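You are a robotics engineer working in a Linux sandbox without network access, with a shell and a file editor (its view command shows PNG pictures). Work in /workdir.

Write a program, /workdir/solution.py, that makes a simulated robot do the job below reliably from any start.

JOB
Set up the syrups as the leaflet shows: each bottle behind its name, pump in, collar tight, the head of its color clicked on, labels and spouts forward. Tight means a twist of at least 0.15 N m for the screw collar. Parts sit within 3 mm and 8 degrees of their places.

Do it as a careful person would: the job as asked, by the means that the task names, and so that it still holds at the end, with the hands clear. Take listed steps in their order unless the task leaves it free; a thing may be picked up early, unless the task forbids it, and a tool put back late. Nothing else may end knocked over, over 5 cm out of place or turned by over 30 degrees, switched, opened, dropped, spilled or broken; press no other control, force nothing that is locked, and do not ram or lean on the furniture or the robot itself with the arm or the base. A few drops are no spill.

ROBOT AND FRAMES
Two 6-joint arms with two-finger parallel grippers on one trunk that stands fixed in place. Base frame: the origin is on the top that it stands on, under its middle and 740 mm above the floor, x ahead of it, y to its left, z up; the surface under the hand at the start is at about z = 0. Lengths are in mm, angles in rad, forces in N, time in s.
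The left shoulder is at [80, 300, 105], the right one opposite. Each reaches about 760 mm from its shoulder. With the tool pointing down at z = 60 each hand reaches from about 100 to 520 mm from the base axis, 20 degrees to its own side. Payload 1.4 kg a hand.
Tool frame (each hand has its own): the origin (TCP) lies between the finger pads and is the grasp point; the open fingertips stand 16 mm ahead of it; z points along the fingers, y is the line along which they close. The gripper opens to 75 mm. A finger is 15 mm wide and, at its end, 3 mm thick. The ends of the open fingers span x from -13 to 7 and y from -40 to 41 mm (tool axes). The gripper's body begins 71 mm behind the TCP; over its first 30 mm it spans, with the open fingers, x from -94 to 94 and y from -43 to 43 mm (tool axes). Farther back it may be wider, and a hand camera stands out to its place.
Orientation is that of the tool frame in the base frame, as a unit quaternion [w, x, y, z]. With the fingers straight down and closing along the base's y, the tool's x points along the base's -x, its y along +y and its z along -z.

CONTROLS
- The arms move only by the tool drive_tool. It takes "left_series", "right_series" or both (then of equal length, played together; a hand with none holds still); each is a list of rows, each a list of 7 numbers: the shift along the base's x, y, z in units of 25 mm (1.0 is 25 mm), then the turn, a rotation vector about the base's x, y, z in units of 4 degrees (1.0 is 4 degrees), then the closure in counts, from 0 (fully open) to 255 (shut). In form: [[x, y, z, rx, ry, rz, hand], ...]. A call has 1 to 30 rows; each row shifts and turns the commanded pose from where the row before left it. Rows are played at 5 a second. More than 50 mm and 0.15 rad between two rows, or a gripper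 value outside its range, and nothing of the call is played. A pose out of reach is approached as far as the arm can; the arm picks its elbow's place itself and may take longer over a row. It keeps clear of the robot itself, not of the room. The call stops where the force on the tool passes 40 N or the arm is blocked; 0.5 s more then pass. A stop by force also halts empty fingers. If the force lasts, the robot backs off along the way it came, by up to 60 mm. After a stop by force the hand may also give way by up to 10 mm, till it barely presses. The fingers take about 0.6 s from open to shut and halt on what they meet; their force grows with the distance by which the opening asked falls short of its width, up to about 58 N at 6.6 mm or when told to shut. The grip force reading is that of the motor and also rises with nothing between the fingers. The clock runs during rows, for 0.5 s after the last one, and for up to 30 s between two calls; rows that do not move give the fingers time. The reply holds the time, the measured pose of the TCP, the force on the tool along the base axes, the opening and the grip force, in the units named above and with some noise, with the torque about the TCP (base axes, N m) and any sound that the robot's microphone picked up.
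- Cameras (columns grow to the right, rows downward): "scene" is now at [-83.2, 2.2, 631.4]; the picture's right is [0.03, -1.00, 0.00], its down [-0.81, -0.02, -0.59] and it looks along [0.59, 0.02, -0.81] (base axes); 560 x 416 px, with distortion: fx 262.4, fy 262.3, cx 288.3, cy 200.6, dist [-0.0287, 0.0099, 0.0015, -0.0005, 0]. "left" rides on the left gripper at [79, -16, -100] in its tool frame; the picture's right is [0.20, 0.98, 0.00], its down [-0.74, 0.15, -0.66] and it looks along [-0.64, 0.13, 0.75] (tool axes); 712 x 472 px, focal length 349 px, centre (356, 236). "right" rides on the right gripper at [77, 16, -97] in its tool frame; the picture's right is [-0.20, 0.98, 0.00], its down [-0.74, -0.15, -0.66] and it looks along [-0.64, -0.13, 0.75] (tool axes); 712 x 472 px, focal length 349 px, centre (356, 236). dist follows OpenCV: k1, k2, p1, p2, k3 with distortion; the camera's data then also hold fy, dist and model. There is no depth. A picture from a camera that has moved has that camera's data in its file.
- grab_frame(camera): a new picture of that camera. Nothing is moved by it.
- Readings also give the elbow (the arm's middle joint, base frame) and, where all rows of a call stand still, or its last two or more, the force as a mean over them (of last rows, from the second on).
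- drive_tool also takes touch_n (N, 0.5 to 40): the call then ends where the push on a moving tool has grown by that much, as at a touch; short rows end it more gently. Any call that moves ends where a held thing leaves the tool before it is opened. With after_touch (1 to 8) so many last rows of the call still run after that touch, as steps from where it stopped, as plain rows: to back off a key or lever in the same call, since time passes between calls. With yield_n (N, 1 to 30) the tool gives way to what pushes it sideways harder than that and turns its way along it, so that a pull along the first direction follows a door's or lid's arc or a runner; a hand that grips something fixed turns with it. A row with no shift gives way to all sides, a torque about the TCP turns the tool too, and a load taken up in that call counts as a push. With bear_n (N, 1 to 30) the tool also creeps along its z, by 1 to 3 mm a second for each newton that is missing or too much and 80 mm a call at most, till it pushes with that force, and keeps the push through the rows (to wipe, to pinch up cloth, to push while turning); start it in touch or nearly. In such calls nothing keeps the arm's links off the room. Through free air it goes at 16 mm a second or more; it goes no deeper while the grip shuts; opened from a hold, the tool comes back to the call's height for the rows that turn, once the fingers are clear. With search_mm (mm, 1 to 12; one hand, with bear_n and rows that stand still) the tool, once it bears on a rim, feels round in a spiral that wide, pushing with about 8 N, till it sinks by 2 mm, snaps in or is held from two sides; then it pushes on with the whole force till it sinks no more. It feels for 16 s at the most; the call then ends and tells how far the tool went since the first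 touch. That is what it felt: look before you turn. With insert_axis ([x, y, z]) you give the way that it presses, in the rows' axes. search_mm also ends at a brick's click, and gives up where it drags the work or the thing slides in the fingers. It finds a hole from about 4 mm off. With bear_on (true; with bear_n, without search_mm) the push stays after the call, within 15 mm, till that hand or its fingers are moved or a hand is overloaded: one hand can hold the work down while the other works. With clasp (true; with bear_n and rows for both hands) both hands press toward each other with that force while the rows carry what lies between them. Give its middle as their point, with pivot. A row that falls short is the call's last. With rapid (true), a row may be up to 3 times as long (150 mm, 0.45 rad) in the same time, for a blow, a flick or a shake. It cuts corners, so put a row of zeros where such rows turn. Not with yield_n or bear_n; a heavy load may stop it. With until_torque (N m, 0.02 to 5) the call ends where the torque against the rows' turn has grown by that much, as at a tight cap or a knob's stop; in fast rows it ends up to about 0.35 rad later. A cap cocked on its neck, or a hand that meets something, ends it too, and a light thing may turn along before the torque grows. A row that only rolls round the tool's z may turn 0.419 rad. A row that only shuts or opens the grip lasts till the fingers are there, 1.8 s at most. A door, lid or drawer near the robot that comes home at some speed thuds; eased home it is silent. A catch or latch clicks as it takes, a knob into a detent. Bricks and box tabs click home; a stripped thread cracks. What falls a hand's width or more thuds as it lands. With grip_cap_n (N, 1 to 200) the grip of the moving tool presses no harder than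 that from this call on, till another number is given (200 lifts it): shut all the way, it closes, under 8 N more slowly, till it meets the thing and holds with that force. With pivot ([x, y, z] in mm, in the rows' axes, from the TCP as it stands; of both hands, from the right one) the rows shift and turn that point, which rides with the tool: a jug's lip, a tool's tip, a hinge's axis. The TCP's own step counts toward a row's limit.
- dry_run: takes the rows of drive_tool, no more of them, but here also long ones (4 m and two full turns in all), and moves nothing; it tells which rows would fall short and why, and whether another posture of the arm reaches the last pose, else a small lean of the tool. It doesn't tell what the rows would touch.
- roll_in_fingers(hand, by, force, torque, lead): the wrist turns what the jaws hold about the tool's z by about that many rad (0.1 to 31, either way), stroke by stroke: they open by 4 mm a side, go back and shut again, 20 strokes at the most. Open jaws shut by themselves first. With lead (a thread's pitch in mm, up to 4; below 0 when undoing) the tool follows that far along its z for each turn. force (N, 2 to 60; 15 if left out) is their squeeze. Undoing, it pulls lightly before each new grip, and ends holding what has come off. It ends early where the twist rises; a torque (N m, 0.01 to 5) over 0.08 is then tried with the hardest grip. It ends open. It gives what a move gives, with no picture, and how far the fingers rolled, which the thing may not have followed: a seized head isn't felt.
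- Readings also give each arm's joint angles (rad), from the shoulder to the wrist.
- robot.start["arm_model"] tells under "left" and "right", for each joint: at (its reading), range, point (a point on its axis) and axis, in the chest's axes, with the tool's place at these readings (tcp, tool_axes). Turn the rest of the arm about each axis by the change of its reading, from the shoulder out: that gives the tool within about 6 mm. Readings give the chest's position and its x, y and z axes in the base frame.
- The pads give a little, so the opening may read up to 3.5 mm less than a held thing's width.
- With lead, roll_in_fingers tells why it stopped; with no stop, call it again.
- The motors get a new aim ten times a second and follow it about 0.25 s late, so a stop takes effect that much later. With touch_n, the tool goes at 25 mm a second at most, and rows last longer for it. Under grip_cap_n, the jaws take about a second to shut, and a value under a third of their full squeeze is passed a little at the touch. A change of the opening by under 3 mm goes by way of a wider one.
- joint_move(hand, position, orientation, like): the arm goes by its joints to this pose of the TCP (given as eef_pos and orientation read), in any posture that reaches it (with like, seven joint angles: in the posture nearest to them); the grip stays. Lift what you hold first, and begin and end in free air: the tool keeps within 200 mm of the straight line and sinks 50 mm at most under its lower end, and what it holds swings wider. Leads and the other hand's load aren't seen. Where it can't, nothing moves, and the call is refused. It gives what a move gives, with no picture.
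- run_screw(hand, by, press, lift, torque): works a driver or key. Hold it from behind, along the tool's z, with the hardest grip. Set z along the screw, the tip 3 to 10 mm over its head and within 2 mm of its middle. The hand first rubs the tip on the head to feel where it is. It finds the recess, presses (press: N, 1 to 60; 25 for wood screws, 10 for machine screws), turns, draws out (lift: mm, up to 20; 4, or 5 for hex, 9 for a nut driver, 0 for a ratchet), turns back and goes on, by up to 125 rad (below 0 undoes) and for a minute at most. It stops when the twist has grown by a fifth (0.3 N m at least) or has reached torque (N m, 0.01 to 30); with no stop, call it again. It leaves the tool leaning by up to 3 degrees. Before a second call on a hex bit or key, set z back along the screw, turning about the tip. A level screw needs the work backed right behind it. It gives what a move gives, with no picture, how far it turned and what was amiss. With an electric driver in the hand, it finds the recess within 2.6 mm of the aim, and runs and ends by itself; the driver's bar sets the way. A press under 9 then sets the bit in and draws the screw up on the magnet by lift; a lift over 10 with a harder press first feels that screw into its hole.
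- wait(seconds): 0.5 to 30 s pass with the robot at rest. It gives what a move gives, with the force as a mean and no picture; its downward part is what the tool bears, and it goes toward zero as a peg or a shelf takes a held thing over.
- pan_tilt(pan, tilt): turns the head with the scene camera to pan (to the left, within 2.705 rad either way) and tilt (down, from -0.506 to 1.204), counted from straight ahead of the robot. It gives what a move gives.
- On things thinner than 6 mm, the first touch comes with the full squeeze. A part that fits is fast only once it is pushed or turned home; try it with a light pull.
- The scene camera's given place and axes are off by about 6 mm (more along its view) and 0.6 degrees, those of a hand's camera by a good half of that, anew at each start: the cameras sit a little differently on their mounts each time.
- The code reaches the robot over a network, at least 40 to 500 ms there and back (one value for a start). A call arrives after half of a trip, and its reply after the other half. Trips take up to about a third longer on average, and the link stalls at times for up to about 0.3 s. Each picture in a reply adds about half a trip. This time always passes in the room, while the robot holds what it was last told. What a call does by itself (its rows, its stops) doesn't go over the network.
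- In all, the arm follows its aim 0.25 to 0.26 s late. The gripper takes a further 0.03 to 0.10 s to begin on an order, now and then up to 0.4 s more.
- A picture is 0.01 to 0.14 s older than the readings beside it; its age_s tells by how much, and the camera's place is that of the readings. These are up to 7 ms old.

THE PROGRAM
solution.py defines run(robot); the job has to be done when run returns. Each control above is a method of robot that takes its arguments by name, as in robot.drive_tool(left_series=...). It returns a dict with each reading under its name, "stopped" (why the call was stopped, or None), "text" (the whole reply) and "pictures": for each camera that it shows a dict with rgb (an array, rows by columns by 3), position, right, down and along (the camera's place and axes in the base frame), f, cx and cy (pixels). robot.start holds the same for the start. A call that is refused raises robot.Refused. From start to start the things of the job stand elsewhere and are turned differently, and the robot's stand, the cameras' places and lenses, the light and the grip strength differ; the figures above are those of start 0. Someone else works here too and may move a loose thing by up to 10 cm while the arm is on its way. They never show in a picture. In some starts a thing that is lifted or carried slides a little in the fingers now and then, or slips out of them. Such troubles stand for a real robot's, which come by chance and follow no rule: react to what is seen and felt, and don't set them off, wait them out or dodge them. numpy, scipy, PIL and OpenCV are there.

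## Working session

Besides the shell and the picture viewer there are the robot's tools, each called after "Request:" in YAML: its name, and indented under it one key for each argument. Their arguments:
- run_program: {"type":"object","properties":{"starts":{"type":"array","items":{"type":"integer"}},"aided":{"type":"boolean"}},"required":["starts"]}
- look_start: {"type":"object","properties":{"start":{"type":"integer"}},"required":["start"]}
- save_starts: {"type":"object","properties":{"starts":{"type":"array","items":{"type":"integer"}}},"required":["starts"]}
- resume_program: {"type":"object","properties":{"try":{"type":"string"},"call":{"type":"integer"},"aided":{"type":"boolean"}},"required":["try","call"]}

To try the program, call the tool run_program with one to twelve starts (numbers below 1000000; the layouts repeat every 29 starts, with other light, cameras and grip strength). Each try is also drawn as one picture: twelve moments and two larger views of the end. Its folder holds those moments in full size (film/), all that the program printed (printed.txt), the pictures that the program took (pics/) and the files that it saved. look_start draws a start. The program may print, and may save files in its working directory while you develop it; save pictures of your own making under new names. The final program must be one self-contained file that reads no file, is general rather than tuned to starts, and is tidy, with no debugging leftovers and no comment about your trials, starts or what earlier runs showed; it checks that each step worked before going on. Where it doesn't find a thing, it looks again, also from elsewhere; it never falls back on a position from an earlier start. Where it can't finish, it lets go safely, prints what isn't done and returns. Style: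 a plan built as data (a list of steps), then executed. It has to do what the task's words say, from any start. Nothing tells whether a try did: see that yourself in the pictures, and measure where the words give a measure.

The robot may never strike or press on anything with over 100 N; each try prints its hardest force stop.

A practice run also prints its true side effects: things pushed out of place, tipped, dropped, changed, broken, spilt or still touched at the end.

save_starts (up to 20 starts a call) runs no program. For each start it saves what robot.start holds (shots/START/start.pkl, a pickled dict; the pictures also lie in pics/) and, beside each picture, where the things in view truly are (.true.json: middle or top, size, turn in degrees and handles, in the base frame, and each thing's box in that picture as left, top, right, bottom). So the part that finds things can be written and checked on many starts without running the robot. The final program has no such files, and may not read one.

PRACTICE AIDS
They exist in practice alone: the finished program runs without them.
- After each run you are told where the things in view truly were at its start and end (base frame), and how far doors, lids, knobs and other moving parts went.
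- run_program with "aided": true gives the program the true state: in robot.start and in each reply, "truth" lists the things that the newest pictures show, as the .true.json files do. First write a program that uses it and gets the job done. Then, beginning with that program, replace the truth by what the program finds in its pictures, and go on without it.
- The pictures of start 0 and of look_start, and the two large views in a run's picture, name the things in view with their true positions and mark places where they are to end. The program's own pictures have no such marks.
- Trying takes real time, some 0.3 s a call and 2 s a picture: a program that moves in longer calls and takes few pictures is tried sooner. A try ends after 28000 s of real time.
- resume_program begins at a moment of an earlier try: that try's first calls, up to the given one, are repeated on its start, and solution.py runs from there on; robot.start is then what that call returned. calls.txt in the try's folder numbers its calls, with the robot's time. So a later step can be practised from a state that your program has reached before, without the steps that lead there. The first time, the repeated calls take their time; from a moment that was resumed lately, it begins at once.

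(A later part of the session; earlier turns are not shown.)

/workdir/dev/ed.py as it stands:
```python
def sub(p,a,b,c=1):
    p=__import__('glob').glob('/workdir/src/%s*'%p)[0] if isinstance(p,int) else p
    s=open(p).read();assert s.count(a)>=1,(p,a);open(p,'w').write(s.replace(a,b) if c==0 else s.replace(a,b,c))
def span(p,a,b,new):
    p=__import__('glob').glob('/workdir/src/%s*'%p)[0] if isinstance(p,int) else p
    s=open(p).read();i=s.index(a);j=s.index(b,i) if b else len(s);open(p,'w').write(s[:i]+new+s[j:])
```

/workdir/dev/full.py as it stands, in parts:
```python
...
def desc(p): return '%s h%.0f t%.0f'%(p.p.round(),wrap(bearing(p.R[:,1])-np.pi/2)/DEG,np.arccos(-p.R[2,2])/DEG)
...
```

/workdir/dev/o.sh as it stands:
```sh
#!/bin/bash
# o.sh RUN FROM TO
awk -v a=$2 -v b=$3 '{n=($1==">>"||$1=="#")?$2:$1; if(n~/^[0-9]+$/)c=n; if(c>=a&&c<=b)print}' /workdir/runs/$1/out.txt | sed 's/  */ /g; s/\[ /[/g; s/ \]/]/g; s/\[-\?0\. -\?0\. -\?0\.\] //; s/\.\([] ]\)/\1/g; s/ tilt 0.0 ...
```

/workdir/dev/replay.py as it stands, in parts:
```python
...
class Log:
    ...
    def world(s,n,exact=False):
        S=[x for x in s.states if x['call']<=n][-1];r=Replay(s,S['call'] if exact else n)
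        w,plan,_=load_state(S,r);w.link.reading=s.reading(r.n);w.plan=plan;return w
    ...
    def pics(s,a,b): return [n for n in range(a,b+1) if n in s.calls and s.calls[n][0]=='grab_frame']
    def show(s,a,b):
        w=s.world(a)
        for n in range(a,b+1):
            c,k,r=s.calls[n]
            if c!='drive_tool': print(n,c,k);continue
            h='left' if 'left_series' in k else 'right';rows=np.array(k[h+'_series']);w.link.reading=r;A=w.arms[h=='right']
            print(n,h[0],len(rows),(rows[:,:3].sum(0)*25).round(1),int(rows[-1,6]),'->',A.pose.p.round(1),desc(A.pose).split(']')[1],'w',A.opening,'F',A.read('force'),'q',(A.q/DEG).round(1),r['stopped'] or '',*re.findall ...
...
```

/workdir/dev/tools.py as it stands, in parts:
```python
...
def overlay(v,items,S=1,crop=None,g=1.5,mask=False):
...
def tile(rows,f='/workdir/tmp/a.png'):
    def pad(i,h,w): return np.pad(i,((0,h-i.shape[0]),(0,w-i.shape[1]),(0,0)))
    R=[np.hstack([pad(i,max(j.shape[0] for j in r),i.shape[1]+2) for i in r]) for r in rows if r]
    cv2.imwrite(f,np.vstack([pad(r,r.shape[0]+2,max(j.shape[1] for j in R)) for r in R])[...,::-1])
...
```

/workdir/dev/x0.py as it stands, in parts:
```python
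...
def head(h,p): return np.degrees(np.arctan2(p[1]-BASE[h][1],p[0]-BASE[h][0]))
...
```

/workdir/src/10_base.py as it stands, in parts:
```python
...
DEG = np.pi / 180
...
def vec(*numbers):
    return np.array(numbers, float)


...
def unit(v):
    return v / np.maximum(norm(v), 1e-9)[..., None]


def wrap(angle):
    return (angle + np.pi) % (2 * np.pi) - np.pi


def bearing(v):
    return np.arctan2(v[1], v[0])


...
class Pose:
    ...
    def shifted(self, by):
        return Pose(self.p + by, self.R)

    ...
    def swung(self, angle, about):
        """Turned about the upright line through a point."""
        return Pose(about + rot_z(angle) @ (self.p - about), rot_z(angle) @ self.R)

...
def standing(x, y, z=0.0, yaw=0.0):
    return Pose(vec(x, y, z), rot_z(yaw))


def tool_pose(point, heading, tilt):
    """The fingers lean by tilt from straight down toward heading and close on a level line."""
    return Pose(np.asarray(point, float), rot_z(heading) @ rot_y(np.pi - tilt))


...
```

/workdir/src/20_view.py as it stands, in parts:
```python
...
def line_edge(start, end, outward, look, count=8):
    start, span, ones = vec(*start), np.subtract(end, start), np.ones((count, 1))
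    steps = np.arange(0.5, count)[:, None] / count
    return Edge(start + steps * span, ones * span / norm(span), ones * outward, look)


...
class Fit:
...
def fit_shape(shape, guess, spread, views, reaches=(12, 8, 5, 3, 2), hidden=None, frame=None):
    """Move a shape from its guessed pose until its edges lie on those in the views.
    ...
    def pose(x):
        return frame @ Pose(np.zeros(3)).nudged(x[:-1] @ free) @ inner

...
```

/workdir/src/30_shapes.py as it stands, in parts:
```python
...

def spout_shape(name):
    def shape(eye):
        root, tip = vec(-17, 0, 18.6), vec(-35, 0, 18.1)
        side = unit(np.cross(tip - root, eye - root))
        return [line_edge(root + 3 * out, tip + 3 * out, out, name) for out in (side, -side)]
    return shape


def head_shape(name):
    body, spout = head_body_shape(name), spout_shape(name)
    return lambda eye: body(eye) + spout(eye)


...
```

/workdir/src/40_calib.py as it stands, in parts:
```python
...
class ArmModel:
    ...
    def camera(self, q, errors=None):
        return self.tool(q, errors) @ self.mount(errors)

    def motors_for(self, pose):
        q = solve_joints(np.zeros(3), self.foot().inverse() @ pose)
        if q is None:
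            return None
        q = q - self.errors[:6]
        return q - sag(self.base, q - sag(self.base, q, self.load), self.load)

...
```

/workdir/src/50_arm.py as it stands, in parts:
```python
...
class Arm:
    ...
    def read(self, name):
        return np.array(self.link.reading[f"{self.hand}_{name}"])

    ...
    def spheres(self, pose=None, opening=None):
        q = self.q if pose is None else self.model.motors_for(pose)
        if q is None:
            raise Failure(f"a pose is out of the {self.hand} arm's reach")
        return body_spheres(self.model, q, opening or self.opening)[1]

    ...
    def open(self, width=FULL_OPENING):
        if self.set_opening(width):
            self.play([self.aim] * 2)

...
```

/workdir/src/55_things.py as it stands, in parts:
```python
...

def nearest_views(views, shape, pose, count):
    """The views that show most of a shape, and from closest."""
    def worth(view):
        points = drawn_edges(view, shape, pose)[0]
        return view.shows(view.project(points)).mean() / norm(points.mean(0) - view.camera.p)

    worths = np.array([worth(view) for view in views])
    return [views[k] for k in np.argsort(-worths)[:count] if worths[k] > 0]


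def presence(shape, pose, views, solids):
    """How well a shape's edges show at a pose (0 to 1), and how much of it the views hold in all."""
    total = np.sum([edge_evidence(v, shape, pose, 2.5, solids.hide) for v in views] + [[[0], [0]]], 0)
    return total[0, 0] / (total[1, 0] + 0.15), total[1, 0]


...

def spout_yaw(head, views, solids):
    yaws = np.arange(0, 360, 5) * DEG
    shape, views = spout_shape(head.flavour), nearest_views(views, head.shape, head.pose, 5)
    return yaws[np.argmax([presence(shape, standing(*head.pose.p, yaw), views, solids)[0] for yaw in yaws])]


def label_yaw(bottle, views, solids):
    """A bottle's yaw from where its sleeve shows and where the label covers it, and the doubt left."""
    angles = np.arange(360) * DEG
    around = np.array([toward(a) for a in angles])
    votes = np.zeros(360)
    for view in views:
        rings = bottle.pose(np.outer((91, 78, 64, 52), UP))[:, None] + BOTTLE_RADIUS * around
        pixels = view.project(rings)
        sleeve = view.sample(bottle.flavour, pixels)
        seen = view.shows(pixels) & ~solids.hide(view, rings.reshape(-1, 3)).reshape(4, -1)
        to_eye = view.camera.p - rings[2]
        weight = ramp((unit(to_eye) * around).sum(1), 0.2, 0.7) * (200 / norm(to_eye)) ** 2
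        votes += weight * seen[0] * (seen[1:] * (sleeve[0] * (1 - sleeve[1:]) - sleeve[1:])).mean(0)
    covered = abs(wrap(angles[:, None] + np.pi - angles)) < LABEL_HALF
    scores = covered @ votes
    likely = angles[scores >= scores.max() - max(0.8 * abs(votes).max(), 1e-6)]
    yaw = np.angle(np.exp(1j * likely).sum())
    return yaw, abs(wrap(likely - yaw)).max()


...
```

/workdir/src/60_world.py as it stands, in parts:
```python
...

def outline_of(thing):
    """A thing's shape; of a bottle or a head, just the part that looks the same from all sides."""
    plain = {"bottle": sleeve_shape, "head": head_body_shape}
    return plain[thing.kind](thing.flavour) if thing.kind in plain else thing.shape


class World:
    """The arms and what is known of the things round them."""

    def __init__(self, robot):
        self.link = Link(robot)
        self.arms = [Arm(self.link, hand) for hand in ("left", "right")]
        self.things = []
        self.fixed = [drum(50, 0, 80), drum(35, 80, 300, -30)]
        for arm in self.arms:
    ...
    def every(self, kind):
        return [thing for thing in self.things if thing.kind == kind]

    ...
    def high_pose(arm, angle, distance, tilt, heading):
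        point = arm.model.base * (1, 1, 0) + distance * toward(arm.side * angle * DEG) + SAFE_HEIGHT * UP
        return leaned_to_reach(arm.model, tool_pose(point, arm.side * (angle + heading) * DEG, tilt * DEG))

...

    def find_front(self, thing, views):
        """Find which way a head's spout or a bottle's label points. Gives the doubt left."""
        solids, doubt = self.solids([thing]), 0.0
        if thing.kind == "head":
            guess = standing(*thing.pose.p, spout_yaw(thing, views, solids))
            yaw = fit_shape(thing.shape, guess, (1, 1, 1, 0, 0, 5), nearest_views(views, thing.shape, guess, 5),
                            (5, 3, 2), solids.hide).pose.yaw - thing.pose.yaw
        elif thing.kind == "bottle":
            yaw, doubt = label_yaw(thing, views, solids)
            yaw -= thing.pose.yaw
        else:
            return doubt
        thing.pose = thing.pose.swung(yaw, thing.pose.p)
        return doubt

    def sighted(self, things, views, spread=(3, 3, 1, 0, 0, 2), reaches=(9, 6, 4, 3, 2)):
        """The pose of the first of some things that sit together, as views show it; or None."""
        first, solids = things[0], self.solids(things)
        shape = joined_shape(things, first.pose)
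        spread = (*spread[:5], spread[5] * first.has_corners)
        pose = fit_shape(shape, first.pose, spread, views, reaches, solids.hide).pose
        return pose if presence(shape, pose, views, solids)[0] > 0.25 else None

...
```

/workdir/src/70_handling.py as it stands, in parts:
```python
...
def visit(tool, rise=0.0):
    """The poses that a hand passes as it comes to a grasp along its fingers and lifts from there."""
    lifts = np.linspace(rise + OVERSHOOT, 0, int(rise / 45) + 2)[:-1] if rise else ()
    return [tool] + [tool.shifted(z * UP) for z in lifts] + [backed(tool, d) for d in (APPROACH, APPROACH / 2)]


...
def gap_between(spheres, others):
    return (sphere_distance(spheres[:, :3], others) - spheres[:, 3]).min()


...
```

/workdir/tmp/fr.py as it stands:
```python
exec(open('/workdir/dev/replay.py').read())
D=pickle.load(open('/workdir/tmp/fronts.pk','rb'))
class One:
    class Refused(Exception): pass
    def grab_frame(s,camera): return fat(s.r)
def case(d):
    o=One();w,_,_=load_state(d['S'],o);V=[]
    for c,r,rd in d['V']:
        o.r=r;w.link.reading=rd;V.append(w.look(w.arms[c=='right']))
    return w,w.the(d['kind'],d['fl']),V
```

View /workdir/tmp/a.png

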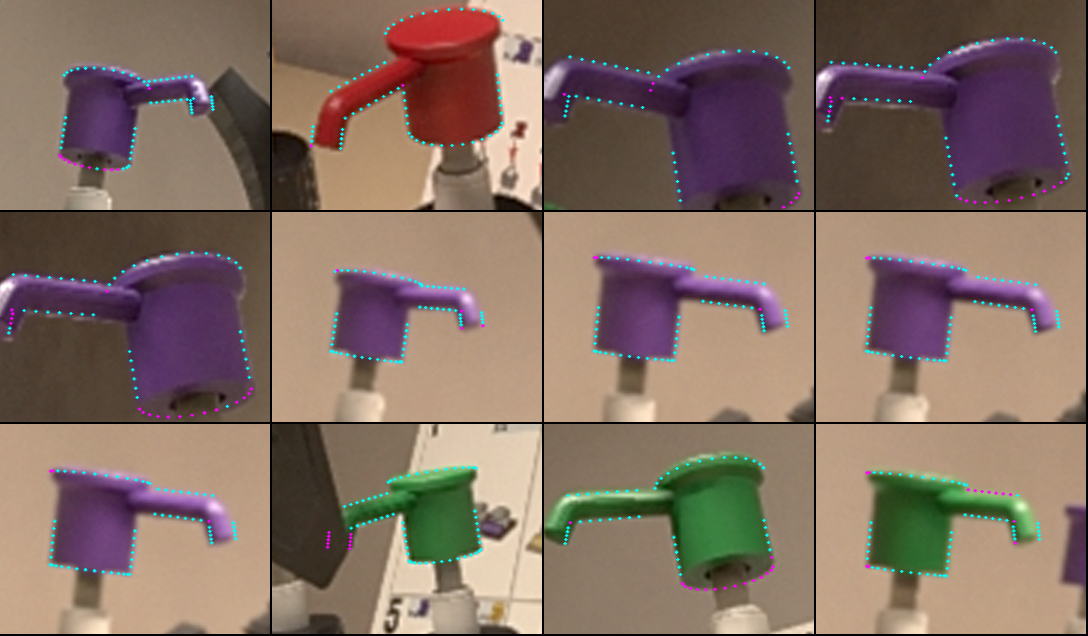

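```bash
cd /workdir && cp -r src tmp/src_022 && python - <<'E'
exec(open('dev/ed.py').read())
span(30,'def spout_shape','def head_shape','''def spout_shape(name):
    def tube(eye, root, tip, count):
        side = unit(np.cross(tip - root, eye - root))
        return [line_edge(root + 3 * out, tip + 3 * out, out, name, count) for out in (side, -side)]

    return lambda eye: (tube(eye, vec(-17, 0, 18.6), vec(-33, 0, 18.1), 7)
                        + tube(eye, vec(-36.1, 0, 15), vec(-38.2, 0, 10.5), 4))


''')
span(60,'def outline_of','class World','')
sub(55,'def nearest_views','''def outline_of(thing):
    """A thing's shape; of a bottle or a head, just the part that looks the same from all sides."""
    plain = {"bottle": sleeve_shape, "head": head_body_shape}
    return plain[thing.kind](thing.flavour) if thing.kind in plain else thing.shape


def nearest_views''')
span(55,'def spout_yaw','def label_yaw','''def centred_views(thing, views, solids):
    """Copies of the views that show a thing, their cameras moved so that it shows just where it is taken to be."""
    shape, centred = outline_of(thing), []
    for view in nearest_views(views, shape, thing.pose, 6):
        seen = fit_shape(shape, thing.pose, (3, 3, 3, 0, 0, 0), [view], hidden=solids.hide).pose
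        if presence(shape, seen, [view], solids)[0] > 0.25:
            centred.append(copy(view))
            centred[-1].camera = view.camera.shifted(thing.pose.p - seen.p)
    return centred


def spout_yaw(head, views, solids):
    """A head's yaw from where its spout shows, and the doubt left."""
    yaws, spout = head.pose.yaw + np.arange(0, 360, 4) * DEG, spout_shape(head.flavour)
    scores = np.array([presence(spout, standing(*head.pose.p, yaw), views, solids)[0] for yaw in yaws])
    guess = standing(*head.pose.p, yaws[scores.argmax()])
    yaw = fit_shape(head.shape, guess, (0.5, 0.5, 0.5, 0, 0, 5), views, (5, 3, 2), solids.hide).pose.yaw
    return yaw, abs(wrap(yaws[scores > scores.max() - 0.04] - yaw)).max()


''')
span(60,'    def find_front','    def sighted','''    def find_front(self, thing, views, most_doubt=np.pi):
        """Find which way a head's spout or a bottle's label points. Gives whether the views tell."""
        reader = {"head": spout_yaw, "bottle": label_yaw}.get(thing.kind)
        solids = self.solids([thing])
        views = reader and centred_views(thing, views, solids)
        yaw, doubt = reader(thing, views, solids) if views else (0, np.inf)
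        if doubt <= most_doubt:
            thing.pose = thing.pose.swung(yaw - thing.pose.yaw, thing.pose.p)
        return doubt <= most_doubt

''')
E
cat > tmp/fr_ev.py <<'E'
exec(open('/workdir/tmp/fr.py').read())
for kind in sys.argv[1:]:
    R=[]
    for i,d in enumerate(D):
        if d['kind']!=kind: continue
        w,t,V=case(d);so=w.solids([t]);C=centred_views(t,V,so)
        y,db=(spout_yaw if kind=='head' else label_yaw)(t,C,so) if C else (0,9)
        e=wrap(y-d['true']*DEG)/DEG;eo=wrap((d['old']-d['true'])*DEG)/DEG;R.append((e,eo,db/DEG,d['doubt']))
        if abs(e)>3.5 or db>12*DEG: print(i,d['run'][-2:],d['n'],d['fl'],'true %.0f err %.1f doubt %.0f old %.1f/%d'%(d['true'],e,db/DEG,eo,d['doubt']),len(V),len(C),[round(wrap(bearing(t.pose.p-v.camera.p))/DEG) for v in C])
    R=np.array(R);print(kind,len(R),'new',np.percentile(abs(R[:,0]),(50,90,97)),'old',np.percentile(abs(R[:,1]),(50,90,97)),'doubt',np.percentile(R[:,2],(50,90,97)),np.median(R[:,0]))
E
python tmp/fr_ev.py head bottle
```

```text
head 70 new [0.32 0.88 1.05] old [ 1.55  8.24 12.47] doubt [2.35 3.97 4.66] -0.08010247061185877
46 20 2224 lavender true -2 err 17.0 doubt 16 old 18.5/16 1 1 [19]
54 20 2312 lavender true -2 err 18.0 doubt 16 old 19.0/16 1 1 [18]
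65 20 1093 lavender true -3 err -30.0 doubt 62 old -37.5/70 1 1 [-78]
138 33 1215 lavender true -3 err -40.5 doubt 41 old -41.5/43 1 1 [-68]
304 56 953 mint true -4 err 16.0 doubt 14 old 21.0/15 1 1 [17]
306 56 970 mint true -4 err 15.5 doubt 14 old 20.5/16 1 1 [17]
307 56 986 mint true -4 err 16.5 doubt 15 old 24.0/16 1 1 [16]
308 56 1002 mint true -4 err 16.5 doubt 15 old 22.5/16 1 1 [16]
309 56 1134 mint true -3 err 17.0 doubt 15 old 17.0/15 1 1 [17]
310 56 1143 mint true -3 err 16.5 doubt 15 old 17.5/15 1 1 [17]
311 56 1152 mint true -3 err 17.0 doubt 15 old 17.5/15 1 1 [17]
312 56 1161 mint true -3 err 16.5 doubt 15 old 16.5/15 1 1 [17]
313 56 1170 mint true -3 err 17.0 doubt 15 old 17.0/15 1 1 [17]
bottle 244 new [ 0.5   1.85 16.5 ] old [ 1.5   6.   18.21] doubt [ 1.5  3.5 14.5] 0.0
```

```bash
cd /workdir && dev/o.sh 022_start20 1138 1204; dev/o.sh 022_start41 1115 1159; grep -h -B9 "pump is not where\|collar is not where" runs/022_start{33,36,41,44}/out.txt | sed 's/  */ /g' | grep -E "Could|lowered|confirm|swing|hold|close" | cut -c1-170
```

```text
 1138 close_on lavender head left [368 401 22] h-40 t47
 1141 confirm lavender head [-2.2 0.9 -0.3] [0 0 1] [err [-6.2 5.6 -0.3] yaw 1/3]
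 1145 confirm lavender head [1 -0.1 -0.6] [0 0 0.8] [err [-5.1 5.4 -0.6] yaw 2/3]
 1150 closed 24.3 [2.5 1.8 1.2] [-0.5 0.1 -0.4]
 1152 aim right True dist 190 off 5 elev -5
 1164 hold lavender head [-0.5 -0.3 -1.5] [1.5 1.7 -2.4] pres [[0.8, 0.66], [0.6, 0.84]] [err [-2.8 5.7 1.2] tilt 3.0/1.0 yaw -2/3]
 1164 site [1.8 0.5 -2] [err [-4.1 4.4 -2.5] yaw -3/-4]
 1167 hold lavender head [0.2 0.2 0.2] [0.3 0.4 -1] pres [[0.76, 0.64], [0.52, 0.86]] [err [-4.1 5 2.3] tilt 0.9/2.0 yaw -1/5]
 1167 site [0.9 -0.4 -1.9] [err [-5 3.6 -2.4] yaw -3/-4]
 1168 lower from [0.7 -0.5 22.6] [-0.1 -0.1 -0.5] left [278 -155 247] h-37 t50
 1176 lowered 8.6 [2.3 -2.1 8.6] [-0.6 -0.2 0.2] lag [2.4 -4.3 4] [-1 -0.6 0.1] [1.9 -4.6 4.3]
 1181 hold lavender head [-0.2 -0 -0.4] [0.1 0.1 -8] pres [[0.73, 0.66], [0.63, 0.86]] [err [-4 6.8 0.2] tilt 0.1/3.0 yaw -8/6]
 1181 site [0.9 -1.4 -1.6] [err [-5 3.6 -2.1] yaw -3/-4]
 1184 hold lavender head [-0.5 0.2 0] [0.1 0.3 -2.8] pres [[0.7, 0.7], [0.61, 0.88]] [err [-4.4 8.2 0.6] tilt 0.4/3.0 yaw -3/15]
 1184 site [1.2 -1 -1.8] [err [-4.7 4 -2.3] yaw -3/-4]
 1186 lower from [-0.3 -0.5 22.6] [-0.3 0.4 -0.9] left [278 -156 248] h-27 t50
 1195 lowered 6.1 [1.2 -2.5 6.1] [-0.9 -0.7 -0] lag [4.3 -6.3 10.3] [-2.5 -1.8 0.3] [-0.6 5.6 2.1]
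 # 1199 ['heard: snap']
 1199 pressed True [-0.2 0.3 -0.7] [0.5 0 -0.1] lag [8.6 -10.6 16.8] [-4.4 -3.2 0.9] [1.2 -3.9 11.9]
 1204 over seat lavender head 3.4 [err [-5.9 8.9 1] tilt 0.0/2.0 yaw 0/18]
Done: click the lavender head on.
>> 1204 t=1918 cpu=266 wall=4843 click the mint head on
 1115 close_on raspberry head right [162 193 22] h25 t39
 # 1116 ['stops so far: 2, the hardest at 54 N']
 # 1117 ['stops so far: 2, the hardest at 54 N']
 1118 confirm raspberry head [-0.3 1.6 0.4] [err [-4.9 1.2 0.4] yaw -6/-20]
 # 1119 ['stops so far: 2, the hardest at 54 N']
 # 1120 ['stops so far: 2, the hardest at 54 N']
 1121 confirm raspberry head [1.7 -0 0.5] [err [-3.2 1.1 0.5] yaw -6/-20]
 # 1122 ['stops so far: 2, the hardest at 54 N']
 # 1123 ['stops so far: 2, the hardest at 54 N']
 # 1124 ['stops so far: 2, the hardest at 54 N']
 # 1125 ['stops so far: 2, the hardest at 54 N']
 # 1126 ['stops so far: 2, the hardest at 54 N']
 1126 closed 24.2 [-0.7 1.3 2] [0.2 0 0.1]
 # 1127 ['stops so far: 2, the hardest at 54 N']
 # 1129 ['stops so far: 2, the hardest at 54 N']
 # 1130 ['stops so far: 2, the hardest at 54 N']
 # 1131 ['stops so far: 2, the hardest at 54 N']
 1131 aim left True dist 240 off 4 elev -5
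 # 1132 ['stops so far: 2, the hardest at 54 N']
 1134 hold raspberry head [-1.5 1.8 0.3] [0.7 -0.9 10.2] pres [[0.55, 0.82], [0.48, 0.66]] [err [-1.3 -3.6 0.9] tilt 1.2/0.0 yaw 10/-14]
 1134 site [2.6 -0.7 -3.2] [err [-2.1 2.1 -3.7] yaw -3/1]
 # 1135 ['stops so far: 2, the hardest at 54 N']
 # 1136 ['stops so far: 2, the hardest at 54 N']
 # 1137 ['stops so far: 2, the hardest at 54 N']
 # 1138 ['stops so far: 2, the hardest at 54 N']
 1140 hold raspberry head [-0.5 -1.9 -2.5] [-0.4 0.6 -1.1] pres [[0.52, 0.86], [0.48, 0.66]] [err [-3 -3.3 0.2] tilt 0.9/1.0 yaw -1/-24]
 1140 site [2.4 -0.7 -3.1] [err [-2.3 2 -3.6] yaw -3/1]
 # 1141 ['stops so far: 2, the hardest at 54 N']
 # 1142 ['stops so far: 2, the hardest at 54 N']
 1142 lower from [0.6 0.2 23] [0.3 0.2 -0.6] right [283 51 246] h20 t38
 # 1143 ['stops so far: 2, the hardest at 54 N']
 # 1144 ['stops so far: 2, the hardest at 54 N']
 # 1145 ['stops so far: 2, the hardest at 54 N']
 # 1146 ['stops so far: 2, the hardest at 54 N']
 # 1147 ['stops so far: 2, the hardest at 54 N']
 # 1148 ['stops so far: 2, the hardest at 54 N']
 # 1149 ['stops so far: 2, the hardest at 54 N']
 # 1150 ['stops so far: 2, the hardest at 54 N']
 1150 lowered 7.3 [1.3 2.5 7.3] [1.2 -0.7 0.1] lag [4.3 1.9 2.3] [1 -1.4 -0.6] [0.6 2.7 8.8]
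 # 1151 ['stops so far: 2, the hardest at 54 N']
 # 1152 ['stops so far: 2, the hardest at 54 N']
 # 1153 ['stops so far: 2, the hardest at 54 N']
 # 1154 ['heard: snap', 'stops so far: 2, the hardest at 54 N']
 1154 pressed True [-0.2 0 1.4] [-0.3 0.3 -0] lag [7.6 8.1 6.6] [2.8 -2.4 -1] [0.3 2.7 13.5]
 # 1155 ['stops so far: 2, the hardest at 54 N']
 # 1156 ['stops so far: 2, the hardest at 54 N']
 # 1157 ['stops so far: 2, the hardest at 54 N']
 1159 over seat raspberry head 2.7 [err [-4.7 -3 0] tilt 0.0/1.0 yaw -1/-24]
Done: click the raspberry head on.
>> 1159 t=2097 cpu=260 wall=5220 click the mint head on
 330 confirm pump [-0.6 1.6 0.4] [0. 0. 0.] [err [-12.4 -3.5 0.4] tilt 0.0/0.0 yaw -19/-19]
Could not put a pump into the mint bottle: the pump is not where it should be.
 260 confirm lemon bottle [ 0.9 -0.5 0.3] [ 0. 0. -0.] [err [-1.8 2.1 -0.2] tilt 0.0/0.0 yaw -1/-1]
 261 close_on pump right [ 479. -321. 152.] h-3 t48
 264 confirm pump [-1.4 -0.1 0.2] [0. 0. 0.] [err [-5.6 0.1 0.2] tilt 0.0/0.0 yaw -3/-3]
 266 confirm pump [-0.8 0.7 0.4] [0. 0. 0.7] [err [-6.4 0.9 0.4] tilt 0.0/0.0 yaw -2/-3]
Could not put a pump into the lavender bottle: the pump is not where it should be.
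 245 confirm lemon bottle [-0.9 -0.6 1.2] [0. 0. 0.] [err [-5.3 3.2 0.7] tilt 0.0/0.0 yaw -0/-2]
 246 close_on pump right [ 380. -386. 152.] h-13 t48
 249 confirm pump [ 0.3 -0.8 0.4] [0. 0. 0.] [err [-3.7 1.4 0.4] tilt 0.0/0.0 yaw -13/-13]
 251 confirm pump [-0. -0.4 0.2] [0. 0. 0.5] [err [-3.8 1. 0.2] tilt 0.0/0.0 yaw -13/-13]
Could not put a pump into the lavender bottle: the pump is not where it should be.
 434 lowered 0.1 [0.1 2.1 0.1] [ 0.5 -0.1 -0. ] lag [1.3 1.4 2.8] [ 0.7 -0.4 -0.2] [-0.2 -2.2 -0.6]
 440 close_on pump right [ 416. -243. 152.] h6 t48
 442 confirm pump [ 1.6 0.4 -0.7] [0. 0. 0.3] [err [-1.2 1.1 -0.7] tilt 0.0/0.0 yaw -14/-13]
 445 confirm pump [ 0.3 -0.3 -0.7] [0. 0. 0.3] [err [-0.8 0.8 -0.7] tilt 0.0/0.0 yaw -14/-13]
Could not put a pump into the lavender bottle: the pump is not where it should be.
 992 swing right [383. 77. 183.] h4 t48 w 34.7 lag [2.3 1.1 1.1] [ 0.1 -0.6 -4.6] [-2. -8. -1.5] [-0.11, -0.06, 0.07]
 993 swing right [388. 77. 183.] h74 t47 w 49.6 lag [ 0.8 -0.1 2.3] [ 0.2 -0.6 -5. ] [-0.4 1.5 1.9] [0.0, -0.09, -0.05]
 994 swing right [385. 79. 183.] h63 t47 w 34.4 lag [-0.6 2.6 1.2] [ 0.4 -0.1 -4.4] [4.5 4.5 4.9] [-0.07, 0.02, 0.07]
 995 swing right [385. 79. 183.] h52 t48 w 34.5 lag [0.2 3.2 1.1] [ 0.5 -0.5 -4. ] [4.8 4.6 3.5] [-0.07, 0.02, 0.09]
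 996 swing right [384. 79. 182.] h41 t48 w 34.5 lag [-0.2 3.3 0.9] [ 0.2 -0.9 -3.4] [-2.5 -4.7 0.3] [-0.01, -0.08, 0.35]
 997 swing right [383. 79. 182.] h30 t48 w 34.5 lag [-0.3 3.4 1. ] [-0.1 -0.7 -2.4] [-2.1 -6.9 -1.1] [0.1, 0.0, 0.61]
 998 swing right [387. 76. 182.] h74 t47 w 49.5 lag [ 0.5 -0.4 2.2] [ 0.1 -0.4 -5. ] [-6.7 -5.3 -4. ] [0.04, -0.05, -0.05]
 999 swing right [384. 79. 182.] h71 t47 w 34.2 lag [-2.7 2.5 0.8] [ 0. -0.6 -2.8] [2.6 0.3 2.8] [0.0, 0.01, 0.45]
 1000 swing right [386. 76. 182.] h74 t47 w 49.0 lag [-0.3 -0.8 1.3] [ 0.2 -0.1 -5. ] [-7.1 -5. -3.3] [0.0, -0.03, -0.04]
Could not screw the lemon collar tight: the collar is not where it should be.
```

```bash
cd /workdir && python - <<'E' | sed 's/  */ /g' | cut -c1-200
exec(open('/workdir/dev/replay.py').read())
rows=[]
for run,a,b in ((36,266,273),(41,251,257),(41,445,451),(33,328,335)):
    L=Log('022_start%d'%run);print(run);L.show(a,b);w=L.world(a)
    rows.append([cv2.resize(overlay(L.view(w,k),[(t.shape,t.pose) for t in w.every('pump')],1),None,fx=.6,fy=.6,interpolation=cv2.INTER_AREA) for k in L.pics(a,b)[:3]])
L=Log('022_start44');w=L.world(1000);L.show(1000,1007)
rows.append([cv2.resize(overlay(L.view(w,k),[(t.shape,t.pose) for t in w.every('collar')],1),None,fx=.6,fy=.6,interpolation=cv2.INTER_AREA) for k in L.pics(1000,1007)[:2]])
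import os;os.path.exists('tmp/a.png') and os.remove('tmp/a.png');tile(rows)
E
dev/o.sh 022_start36 266 300 | head -8; dev/o.sh 022_start33 325 360 | head -9
```

```text
36
266 grab_frame {'camera': 'right'}
267 r 3 [-0. 0. -0.] 255 -> [ 476.8 -320.6 150.9] h-3 t48 w 24.4 F [ 0.1 -0.8 1.7] q [ -3.1 -2.1 111. 20.1 -0.6 0.3] 
268 r 2 [-0. 0. -0.] 134 -> [ 477. -320.3 151.2] h-3 t48 w 35.7 F [-3.2 0.1 -1.1] q [ -3.1 -2.1 110.9 20.2 -0.5 0.4] 
269 r 8 [-43. 2.6 36.3] 134 -> [ 437.7 -318.3 187.6] h-3 t48 w 35.7 F [ 0.5 -1.1 -2.7] q [ -3.1 -10.6 110.2 29.7 -0.5 0.4] 
270 wait {'seconds': 1.0}
271 grab_frame {'camera': 'scene'}
272 r 2 [-0. 0. -0.] 0 -> [ 437.2 -319.8 188.5] h-3 t48 w 75.0 F [4.6 0.7 1. ] q [ -3.5 -10.8 110.1 29.8 -0.9 0.2] 
273 r 8 [-59.6 -3.4 -82.8] 0 -> [ 377.6 -322.4 108.9] h13 t35 w 75.0 F [4.7 0.7 1.1] q [ -8.2 -12. 122.4 33.8 -12.2 -17. ] 
41
251 grab_frame {'camera': 'right'}
252 r 3 [-0. 0. -0.] 255 -> [ 380.9 -386.8 151.2] h-13 t48 w 23.2 F [0.5 0.7 0.5] q [-17.7 -21.9 126.2 23.6 -3.4 1.3] 
253 r 2 [-0. 0. -0.] 134 -> [ 380.8 -387.1 151.1] h-13 t48 w 35.3 F [-0.4 0.8 1. ] q [-17.9 -22. 126.3 23.5 -3.7 1.2] 
254 r 8 [-42.2 9. 36. ] 134 -> [ 342.2 -378.8 187.8] h-14 t48 w 35.3 F [ 0.6 0.1 -2.5] q [-18.9 -30.6 122.8 35.2 -4.3 0.5] 
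255 wait {'seconds': 1.0}
256 grab_frame {'camera': 'scene'}
257 l 28 [ 72.4 -480.9 -23.5] 0 -> [ 315.1 -290. 85.6] h-64 t50 w 74.7 F [-2.2 6.7 -0.5] q [-66.7 55. 44.1 29.1 -2. -5.5] 
41
445 grab_frame {'camera': 'right'}
446 r 3 [-0. -0. -0.] 255 -> [ 417.8 -242.8 150.3] h6 t48 w 23.4 F [-1. 1.6 1.1] q [ 9.7 -15.6 122. 21.4 2.5 6.7] 
447 r 2 [-0. -0. -0.] 134 -> [ 418. -242.5 150.4] h6 t48 w 35.0 F [1.9 1.5 2.8] q [ 9.7 -15.7 122.2 21.2 2.4 6.7] 
448 r 8 [-42.9 -5.8 35.1] 134 -> [ 377.9 -245.5 186.7] h6 t48 w 35.0 F [ 0.3 -2.2 -2.9] q [ 10.3 -24.2 119.4 32.7 2.6 6.9] 
449 wait {'seconds': 1.0}
450 grab_frame {'camera': 'scene'}
451 l 25 [ 147.5 -369. -65.9] 0 -> [ 392.9 -180. 77.6] h-78 t50 w 74.7 F [-3.1 4.3 0.2] q [-50.5 40.6 70.8 20.5 20.9 15. ] 
33
328 r 2 [-1.2 1. 0.1] 134 -> [ 426.7 -306.4 151.1] h1 t48 w 35.1 F [ 4.8 -0.7 2. ] q [ 0. -11.1 119.2 21.7 0.2 -3.3] 
329 r 2 [-1.5 0.1 -0.1] 134 -> [ 425.8 -306.4 151.1] h1 t48 w 35.1 F [5.8 0.3 2.4] q [ 0. -11.3 119.4 21.6 0.3 -3.2] 
330 grab_frame {'camera': 'right'}
331 r 2 [-2.1 1.2 -0.2] 134 -> [ 423.8 -303.7 151.5] h1 t48 w 35.1 F [ 3.7 -1.1 0.7] q [ 0.5 -11.9 119.9 21.6 0.5 -2.9] 
332 r 2 [ 0.9 -0.5 0.2] 134 -> [ 423.8 -305. 151.4] h1 t48 w 35.1 F [0.8 0. 0.4] q [ 0.3 -11.9 119.9 21.5 0.5 -3. ] 
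333 r 3 [-0. -0. -0.] 255 -> [ 424. -305.1 151.5] h1 t48 w 23.9 F [-0.5 0.8 0.2] q [ 0.4 -11.9 119.9 21.6 0.7 -2.9] 
334 r 2 [-0. -0. -0.] 134 -> [ 424. -305.2 151.5] h1 t48 w 36.0 F [ 0.6 -0.5 -0.5] q [ 0.3 -11.9 119.9 21.6 0.7 -2.9] 
335 r 8 [-41.2 -1.2 36.9] 134 -> [ 386.2 -305.8 187.9] h1 t48 w 36.0 F [ 0.2 0.3 -3.3] q [ -0. -20.3 117.6 32.1 0.3 -3.1] 
1000 r 6 [-1.9 -0.6 -1.9] 88 -> [386. 76.2 181.7] h74 t47 w 49.0 F [-7.1 -5. -3.3] q [ 43.1 23. 73.5 42.1 -22.1 -24.5] 
1001 r 8 [ -8. -39.6 37.8] 88 -> [379.6 37.5 215.6] h74 t47 w 49.0 F [ 1.1 1.6 -1.7] q [ 39.6 17.6 72.7 49.8 -24.4 -27.5] 
1002 l 2 [-0. -0. -0.] 23 -> [385.4 81.7 117.5] h-72 t90 w 68.4 F [-2. 0.5 -1.4] q [-12.4 9.1 149.5 -69.4 60. -0.9] 
1003 l 7 [-14.9 40.3 -1.1] 23 -> [373.3 123. 116.2] h-72 t90 w 68.4 F [ 4.3 -1.4 -1.9] q [ -4.4 5.6 153.8 -69.8 67.5 -0.6] 
1004 grab_frame {'camera': 'left'}
1005 grab_frame {'camera': 'right'}
1006 wait {'seconds': 1.0}
1007 l 5 [-4.3 11.3 -3.6] 23 -> [368.2 134.1 113.4] h-71 t90 w 68.4 F [ 2.7 -0.9 -2. ] q [ -2.1 4.7 155.3 -69.6 69.4 -0.5] 
 266 confirm pump [-0.8 0.7 0.4] [0 0 0.7] [err [-6.4 0.9 0.4] yaw -2/-3]
Could not put a pump into the lavender bottle: the pump is not where it should be.
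 270 hunt pump [479 -320 9]
 271 aim left False dist 535 off 8 elev 3
 273 aim right True dist 239 off 6 elev 24
 276 found pump stand [479 -320 9] [err [-6.4 0.9 0] yaw -2/-3]
>> 276 t=431 cpu=144 wall=1290 put a pump into the mint bottle
 277 close_on pump right [477 -320 152] h-2 t48
 # 325 ['stops so far: 1, the hardest at 47 N']
 326 confirm pump [0.8 -0.5 -0.2] [0 0 -0.2] [err [-11.9 -5.1 -0.2] yaw -19/-19]
 # 327 ['stops so far: 1, the hardest at 47 N']
 # 328 ['stops so far: 1, the hardest at 47 N']
 # 329 ['stops so far: 1, the hardest at 47 N']
 330 confirm pump [-0.6 1.6 0.4] [err [-12.4 -3.5 0.4] yaw -19/-19]
 # 331 ['stops so far: 1, the hardest at 47 N']
 # 332 ['stops so far: 1, the hardest at 47 N']
 # 333 ['stops so far: 1, the hardest at 47 N']
```

View /workdir/tmp/a.png

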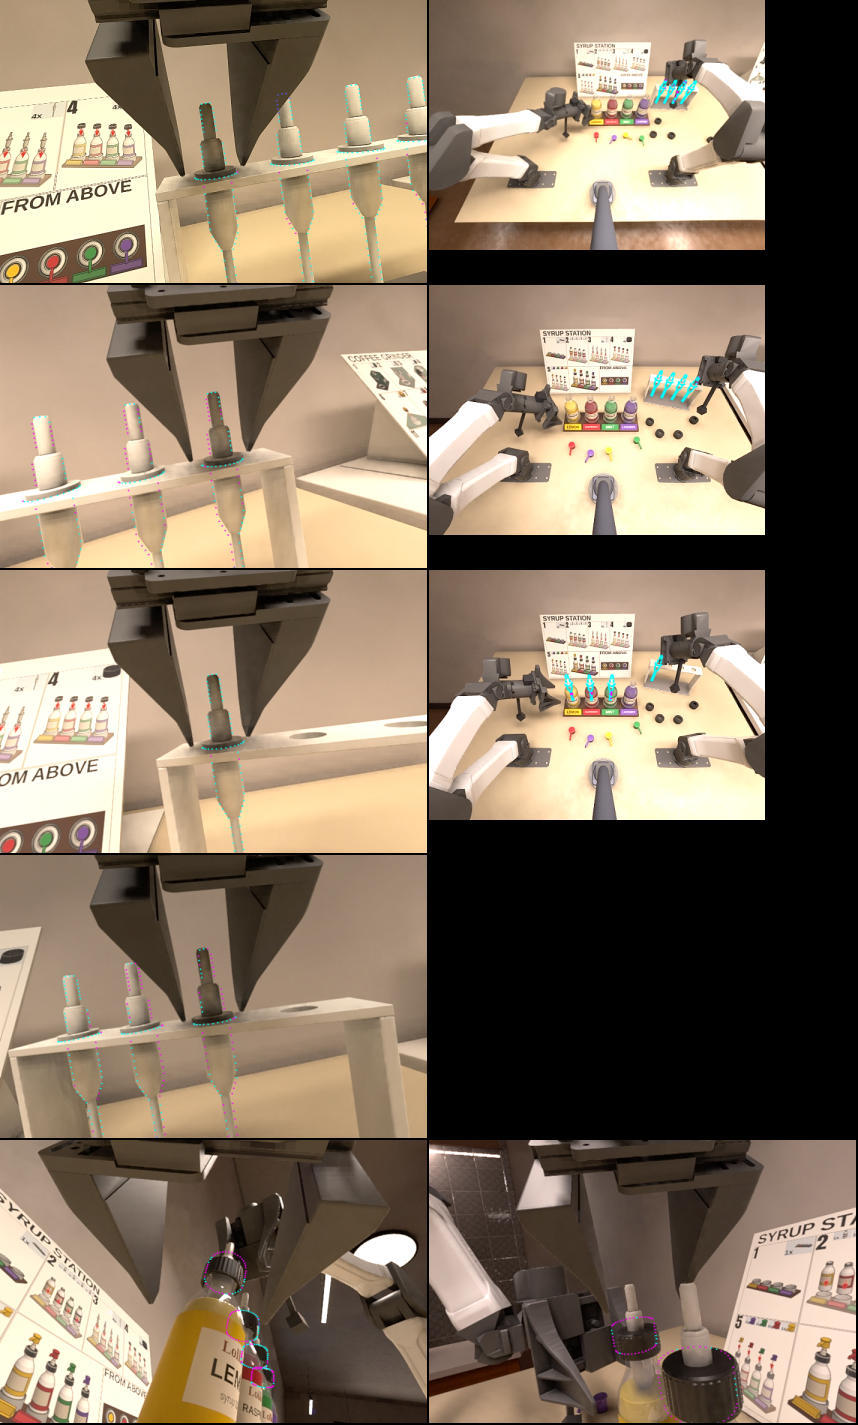

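```bash
cd /workdir && sed -n 1,75p src/40_calib.py; python - <<'E'
exec(open('/workdir/dev/replay.py').read())
L=Log('022_start33');w=L.world(1150);a=w.arms[0]
for r in ((65,230,0,0),(60,300,0,0),(55,320,0,0),(70,290,0,0),(75,280,0,-90),(80,300,0,-90)):
    p=w.high_pose(a,*r);q=a.model.motors_for(p);s=a.spheres(p,75);print(r,desc(p),(q/DEG).round(),'elbow',s[65].round(),'ymax',(s[:,1]+s[:,3]).max().round())
E
```

```text
# ------------------------------------------------------------- calibration

# How far an arm may be off: joint zeros, its base's place, and its camera on the hand.
ARM_SPREAD = np.concatenate([vec(1.5, 1.5, 1.5, 4, 4, 4) * DEG, [10, 10, 10], vec(.3, .3, .01) * DEG,
                             [5, 5, 5], vec(.4, .4, .4) * DEG])
VIEW_SLACK = vec(0.3, 0.3, 0.3, 0.06 * DEG, 0.06 * DEG, 0.06 * DEG)


def read_pose(reply, hand):
    w, x, y, z = reply[hand + "_orientation"]
    return Pose(vec(*reply[hand + "_eef_pos"]), Rotation.from_quat([x, y, z, w]).as_matrix())


def read_camera(picture):
    axes = np.array([picture["right"], picture["down"], picture["along"]]).T
    return Pose(vec(*picture["position"]), Rotation.from_matrix(axes).as_matrix())


class ArmModel:
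    """Relates the motors' angles to where the fingers and the camera truly are."""

    def __init__(self, start, hand):
        self.hand = hand
        joints = np.array(start["arm_model"][hand]["point"])
        self.base = vec(joints[0, 0], joints[0, 1], joints[1, 2] + round(start["chest position"][2]))
        self.given_mount = read_pose(start, hand).inverse() @ read_camera(start["pictures"][hand])
        self.errors = np.zeros(18)
        self.load = 0.0

    def foot(self, errors=None):
        return Pose(self.base).nudged((self.errors if errors is None else errors)[6:12])

    def mount(self, errors=None):
        return self.given_mount.nudged((self.errors if errors is None else errors)[12:])

    def posture(self, q, errors=None):
        """The true pose of the tool and the true places of the joints."""
        errors = self.errors if errors is None else errors
        tool, points, _ = chain(np.zeros(3), q + errors[:6] + sag(self.base, q, self.load))
        foot = self.foot(errors)
        return foot @ tool, foot(points)

    def tool(self, q, errors=None):
        return self.posture(q, errors)[0]

    def camera(self, q, errors=None):
        return self.tool(q, errors) @ self.mount(errors)

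    def motors_for(self, pose):
        q = solve_joints(np.zeros(3), self.foot().inverse() @ pose)
        if q is None:
            return None
        q = q - self.errors[:6]
        return q - sag(self.base, q - sag(self.base, q, self.load), self.load)

    def view(self, picture, opening):
        q = solve_joints(self.base, read_camera(picture) @ self.given_mount.inverse())
        view = View(picture, self.camera(q), self.tool(q), opening)
        view.model, view.q = self, q
        return view

    def fit_mount(self, views):
        """Place the camera on the hand by the outline of the open fingers."""
        first = views[0]
        picture = dict(rgb=np.mean([v.rgb for v in views], 0), f=first.focal[0],
                       cx=first.centre[0] + 0.5, cy=first.centre[1] + 0.5)
        mean, shape = View(picture, self.given_mount), finger_shape(first.opening)
        fits = [fit_shape(shape, Pose(self.given_mount.R @ shift), (5, 5, 5, .3, .3, .3), [mean])
                for shift in itertools.product((-4, 0, 4), (-4, 0, 4), (-10, 0, 10))]
        best = max(fits, key=lambda fit: match_edges(mean, shape, fit.pose, 1)[2].sum())
        self.errors[12:] = self.given_mount.gap_to(best.pose.inverse() @ self.given_mount)
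        return best.support > 0.85


def find_tracks(views):
(65, 230, 0, 0) [157. 508. 235.] h65 t20 [ 64. -12.  89.  81.  -3.   5.] elbow [ 44. 269. 359.  62.] ymax 585.0
(60, 300, 0, 0) [210. 560. 235.] h60 t20 [59.  2. 76. 80. -3.  5.] elbow [ 75. 328. 366.  62.] ymax 638.0
(55, 320, 0, 0) [244. 562. 235.] h55 t20 [54.  7. 71. 80. -3.  5.] elbow [ 89. 343. 364.  62.] ymax 642.0
(70, 290, 0, 0) [159. 573. 235.] h70 t20 [69.  0. 78. 80. -2.  5.] elbow [ 67. 320. 366.  62.] ymax 647.0
(75, 280, 0, -90) [132. 570. 235.] h-15 t16 [64. -7. 87. 82. -6. 84.] elbow [ 54. 289. 363.  62.] ymax 617.0
(80, 300, 0, -90) [112. 595. 235.] h-10 t16 [70. -3. 84. 82. -5. 85.] elbow [ 61. 306. 365.  62.] ymax 643.0
```

```bash
cd /workdir && python - <<'E' | sed 's/  */ /g' | cut -c1-200
exec(open('/workdir/dev/replay.py').read())
L=Log('022_start33');L.show(1150,1157);L.show(1194,1198);w=L.world(1155);print(desc(w.arms[0].pose),w.arms[0].q/DEG,w.arms[0].spheres()[65],w.arms[1].spheres()[57:60],L.calls[1155][2]['left_elbow'])
w=L.world(1153);a=w.arms[1];t=tool_pose(vec(158,176,22),5*DEG,39*DEG)
for p in visit(t,22): print(desc(p),gap_between(a.spheres(p),w.arms[0].spheres()))
E
```

```text
1150 r 8 [-29. -21.8 42.2] 95 -> [245.3 -2.7 265.2] h33 t38 w 47.5 F [ 0.3 -1.2 -3.8] q [63.6 1.7 73.6 67.4 19.4 22.5] 
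1151 grab_frame {'camera': 'left'}
1152 grab_frame {'camera': 'right'}
1153 grab_frame {'camera': 'scene'}
1154 l 25 [-97.3 403.4 -10. ] 0 -> [156.6 508.8 235. ] h65 t20 w 75.2 F [-0.8 -3.5 -4.3] q [ 64.4 -12.3 88.9 81.1 -2.7 4.6] 
1155 r 23 [-129.5 184.3 -195.1] 95 -> [138.4 146. 96.5] h5 t38 w 47.5 F [ 1.6 -8.2 -2.6] q [88.5 36.4 62.1 70.7 38.2 78.1] 
1156 grab_frame {'camera': 'right'}
1157 wait {'seconds': 1.0}
1194 grab_frame {'camera': 'scene'}
1195 l 16 [-96.4 336. -36.9] 95 -> [158.6 507.8 234.3] h65 t20 w 47.3 F [-0.3 -2.5 -4.4] q [ 63.8 -12.2 89. 81.2 -2.9 4. ] 
1196 r 2 [-3.1 5.5 -4.9] 95 -> [219.5 69.2 253.8] h66 t50 w 46.4 F [-0.5 -1.2 1.3] q [66.1 -2.4 87.8 41.5 0.1 -1.2] 
1197 r 17 [ -94.8 91. -171. ] 95 -> [138.3 147.2 95.7] h7 t37 w 46.4 F [ 1.5 -8.9 -2.7] q [88.2 36.6 61.8 70.4 37.4 76.4] 
1198 grab_frame {'camera': 'right'}
[156. 509. 235.] h65 t20 [ 64.51 -12.41 88.97 81.1 -2.56 4.67] [ 44.01 267.66 359.27 62. ] [[ 74.21 187.75 266.65 40. ]
 [ 70.55 126.27 332.88 46. ]
 [ 72.82 168.89 301.4 42. ]] [41.0, 268.1, 362.4]
[158. 176. 22.] h5 t39 17.514433974588712
[158. 176. 58.] h5 t39 32.41523132999903
[124. 173. 65.] h5 t39 23.947581413478133
[141. 174. 43.] h5 t39 22.543667590026146
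```

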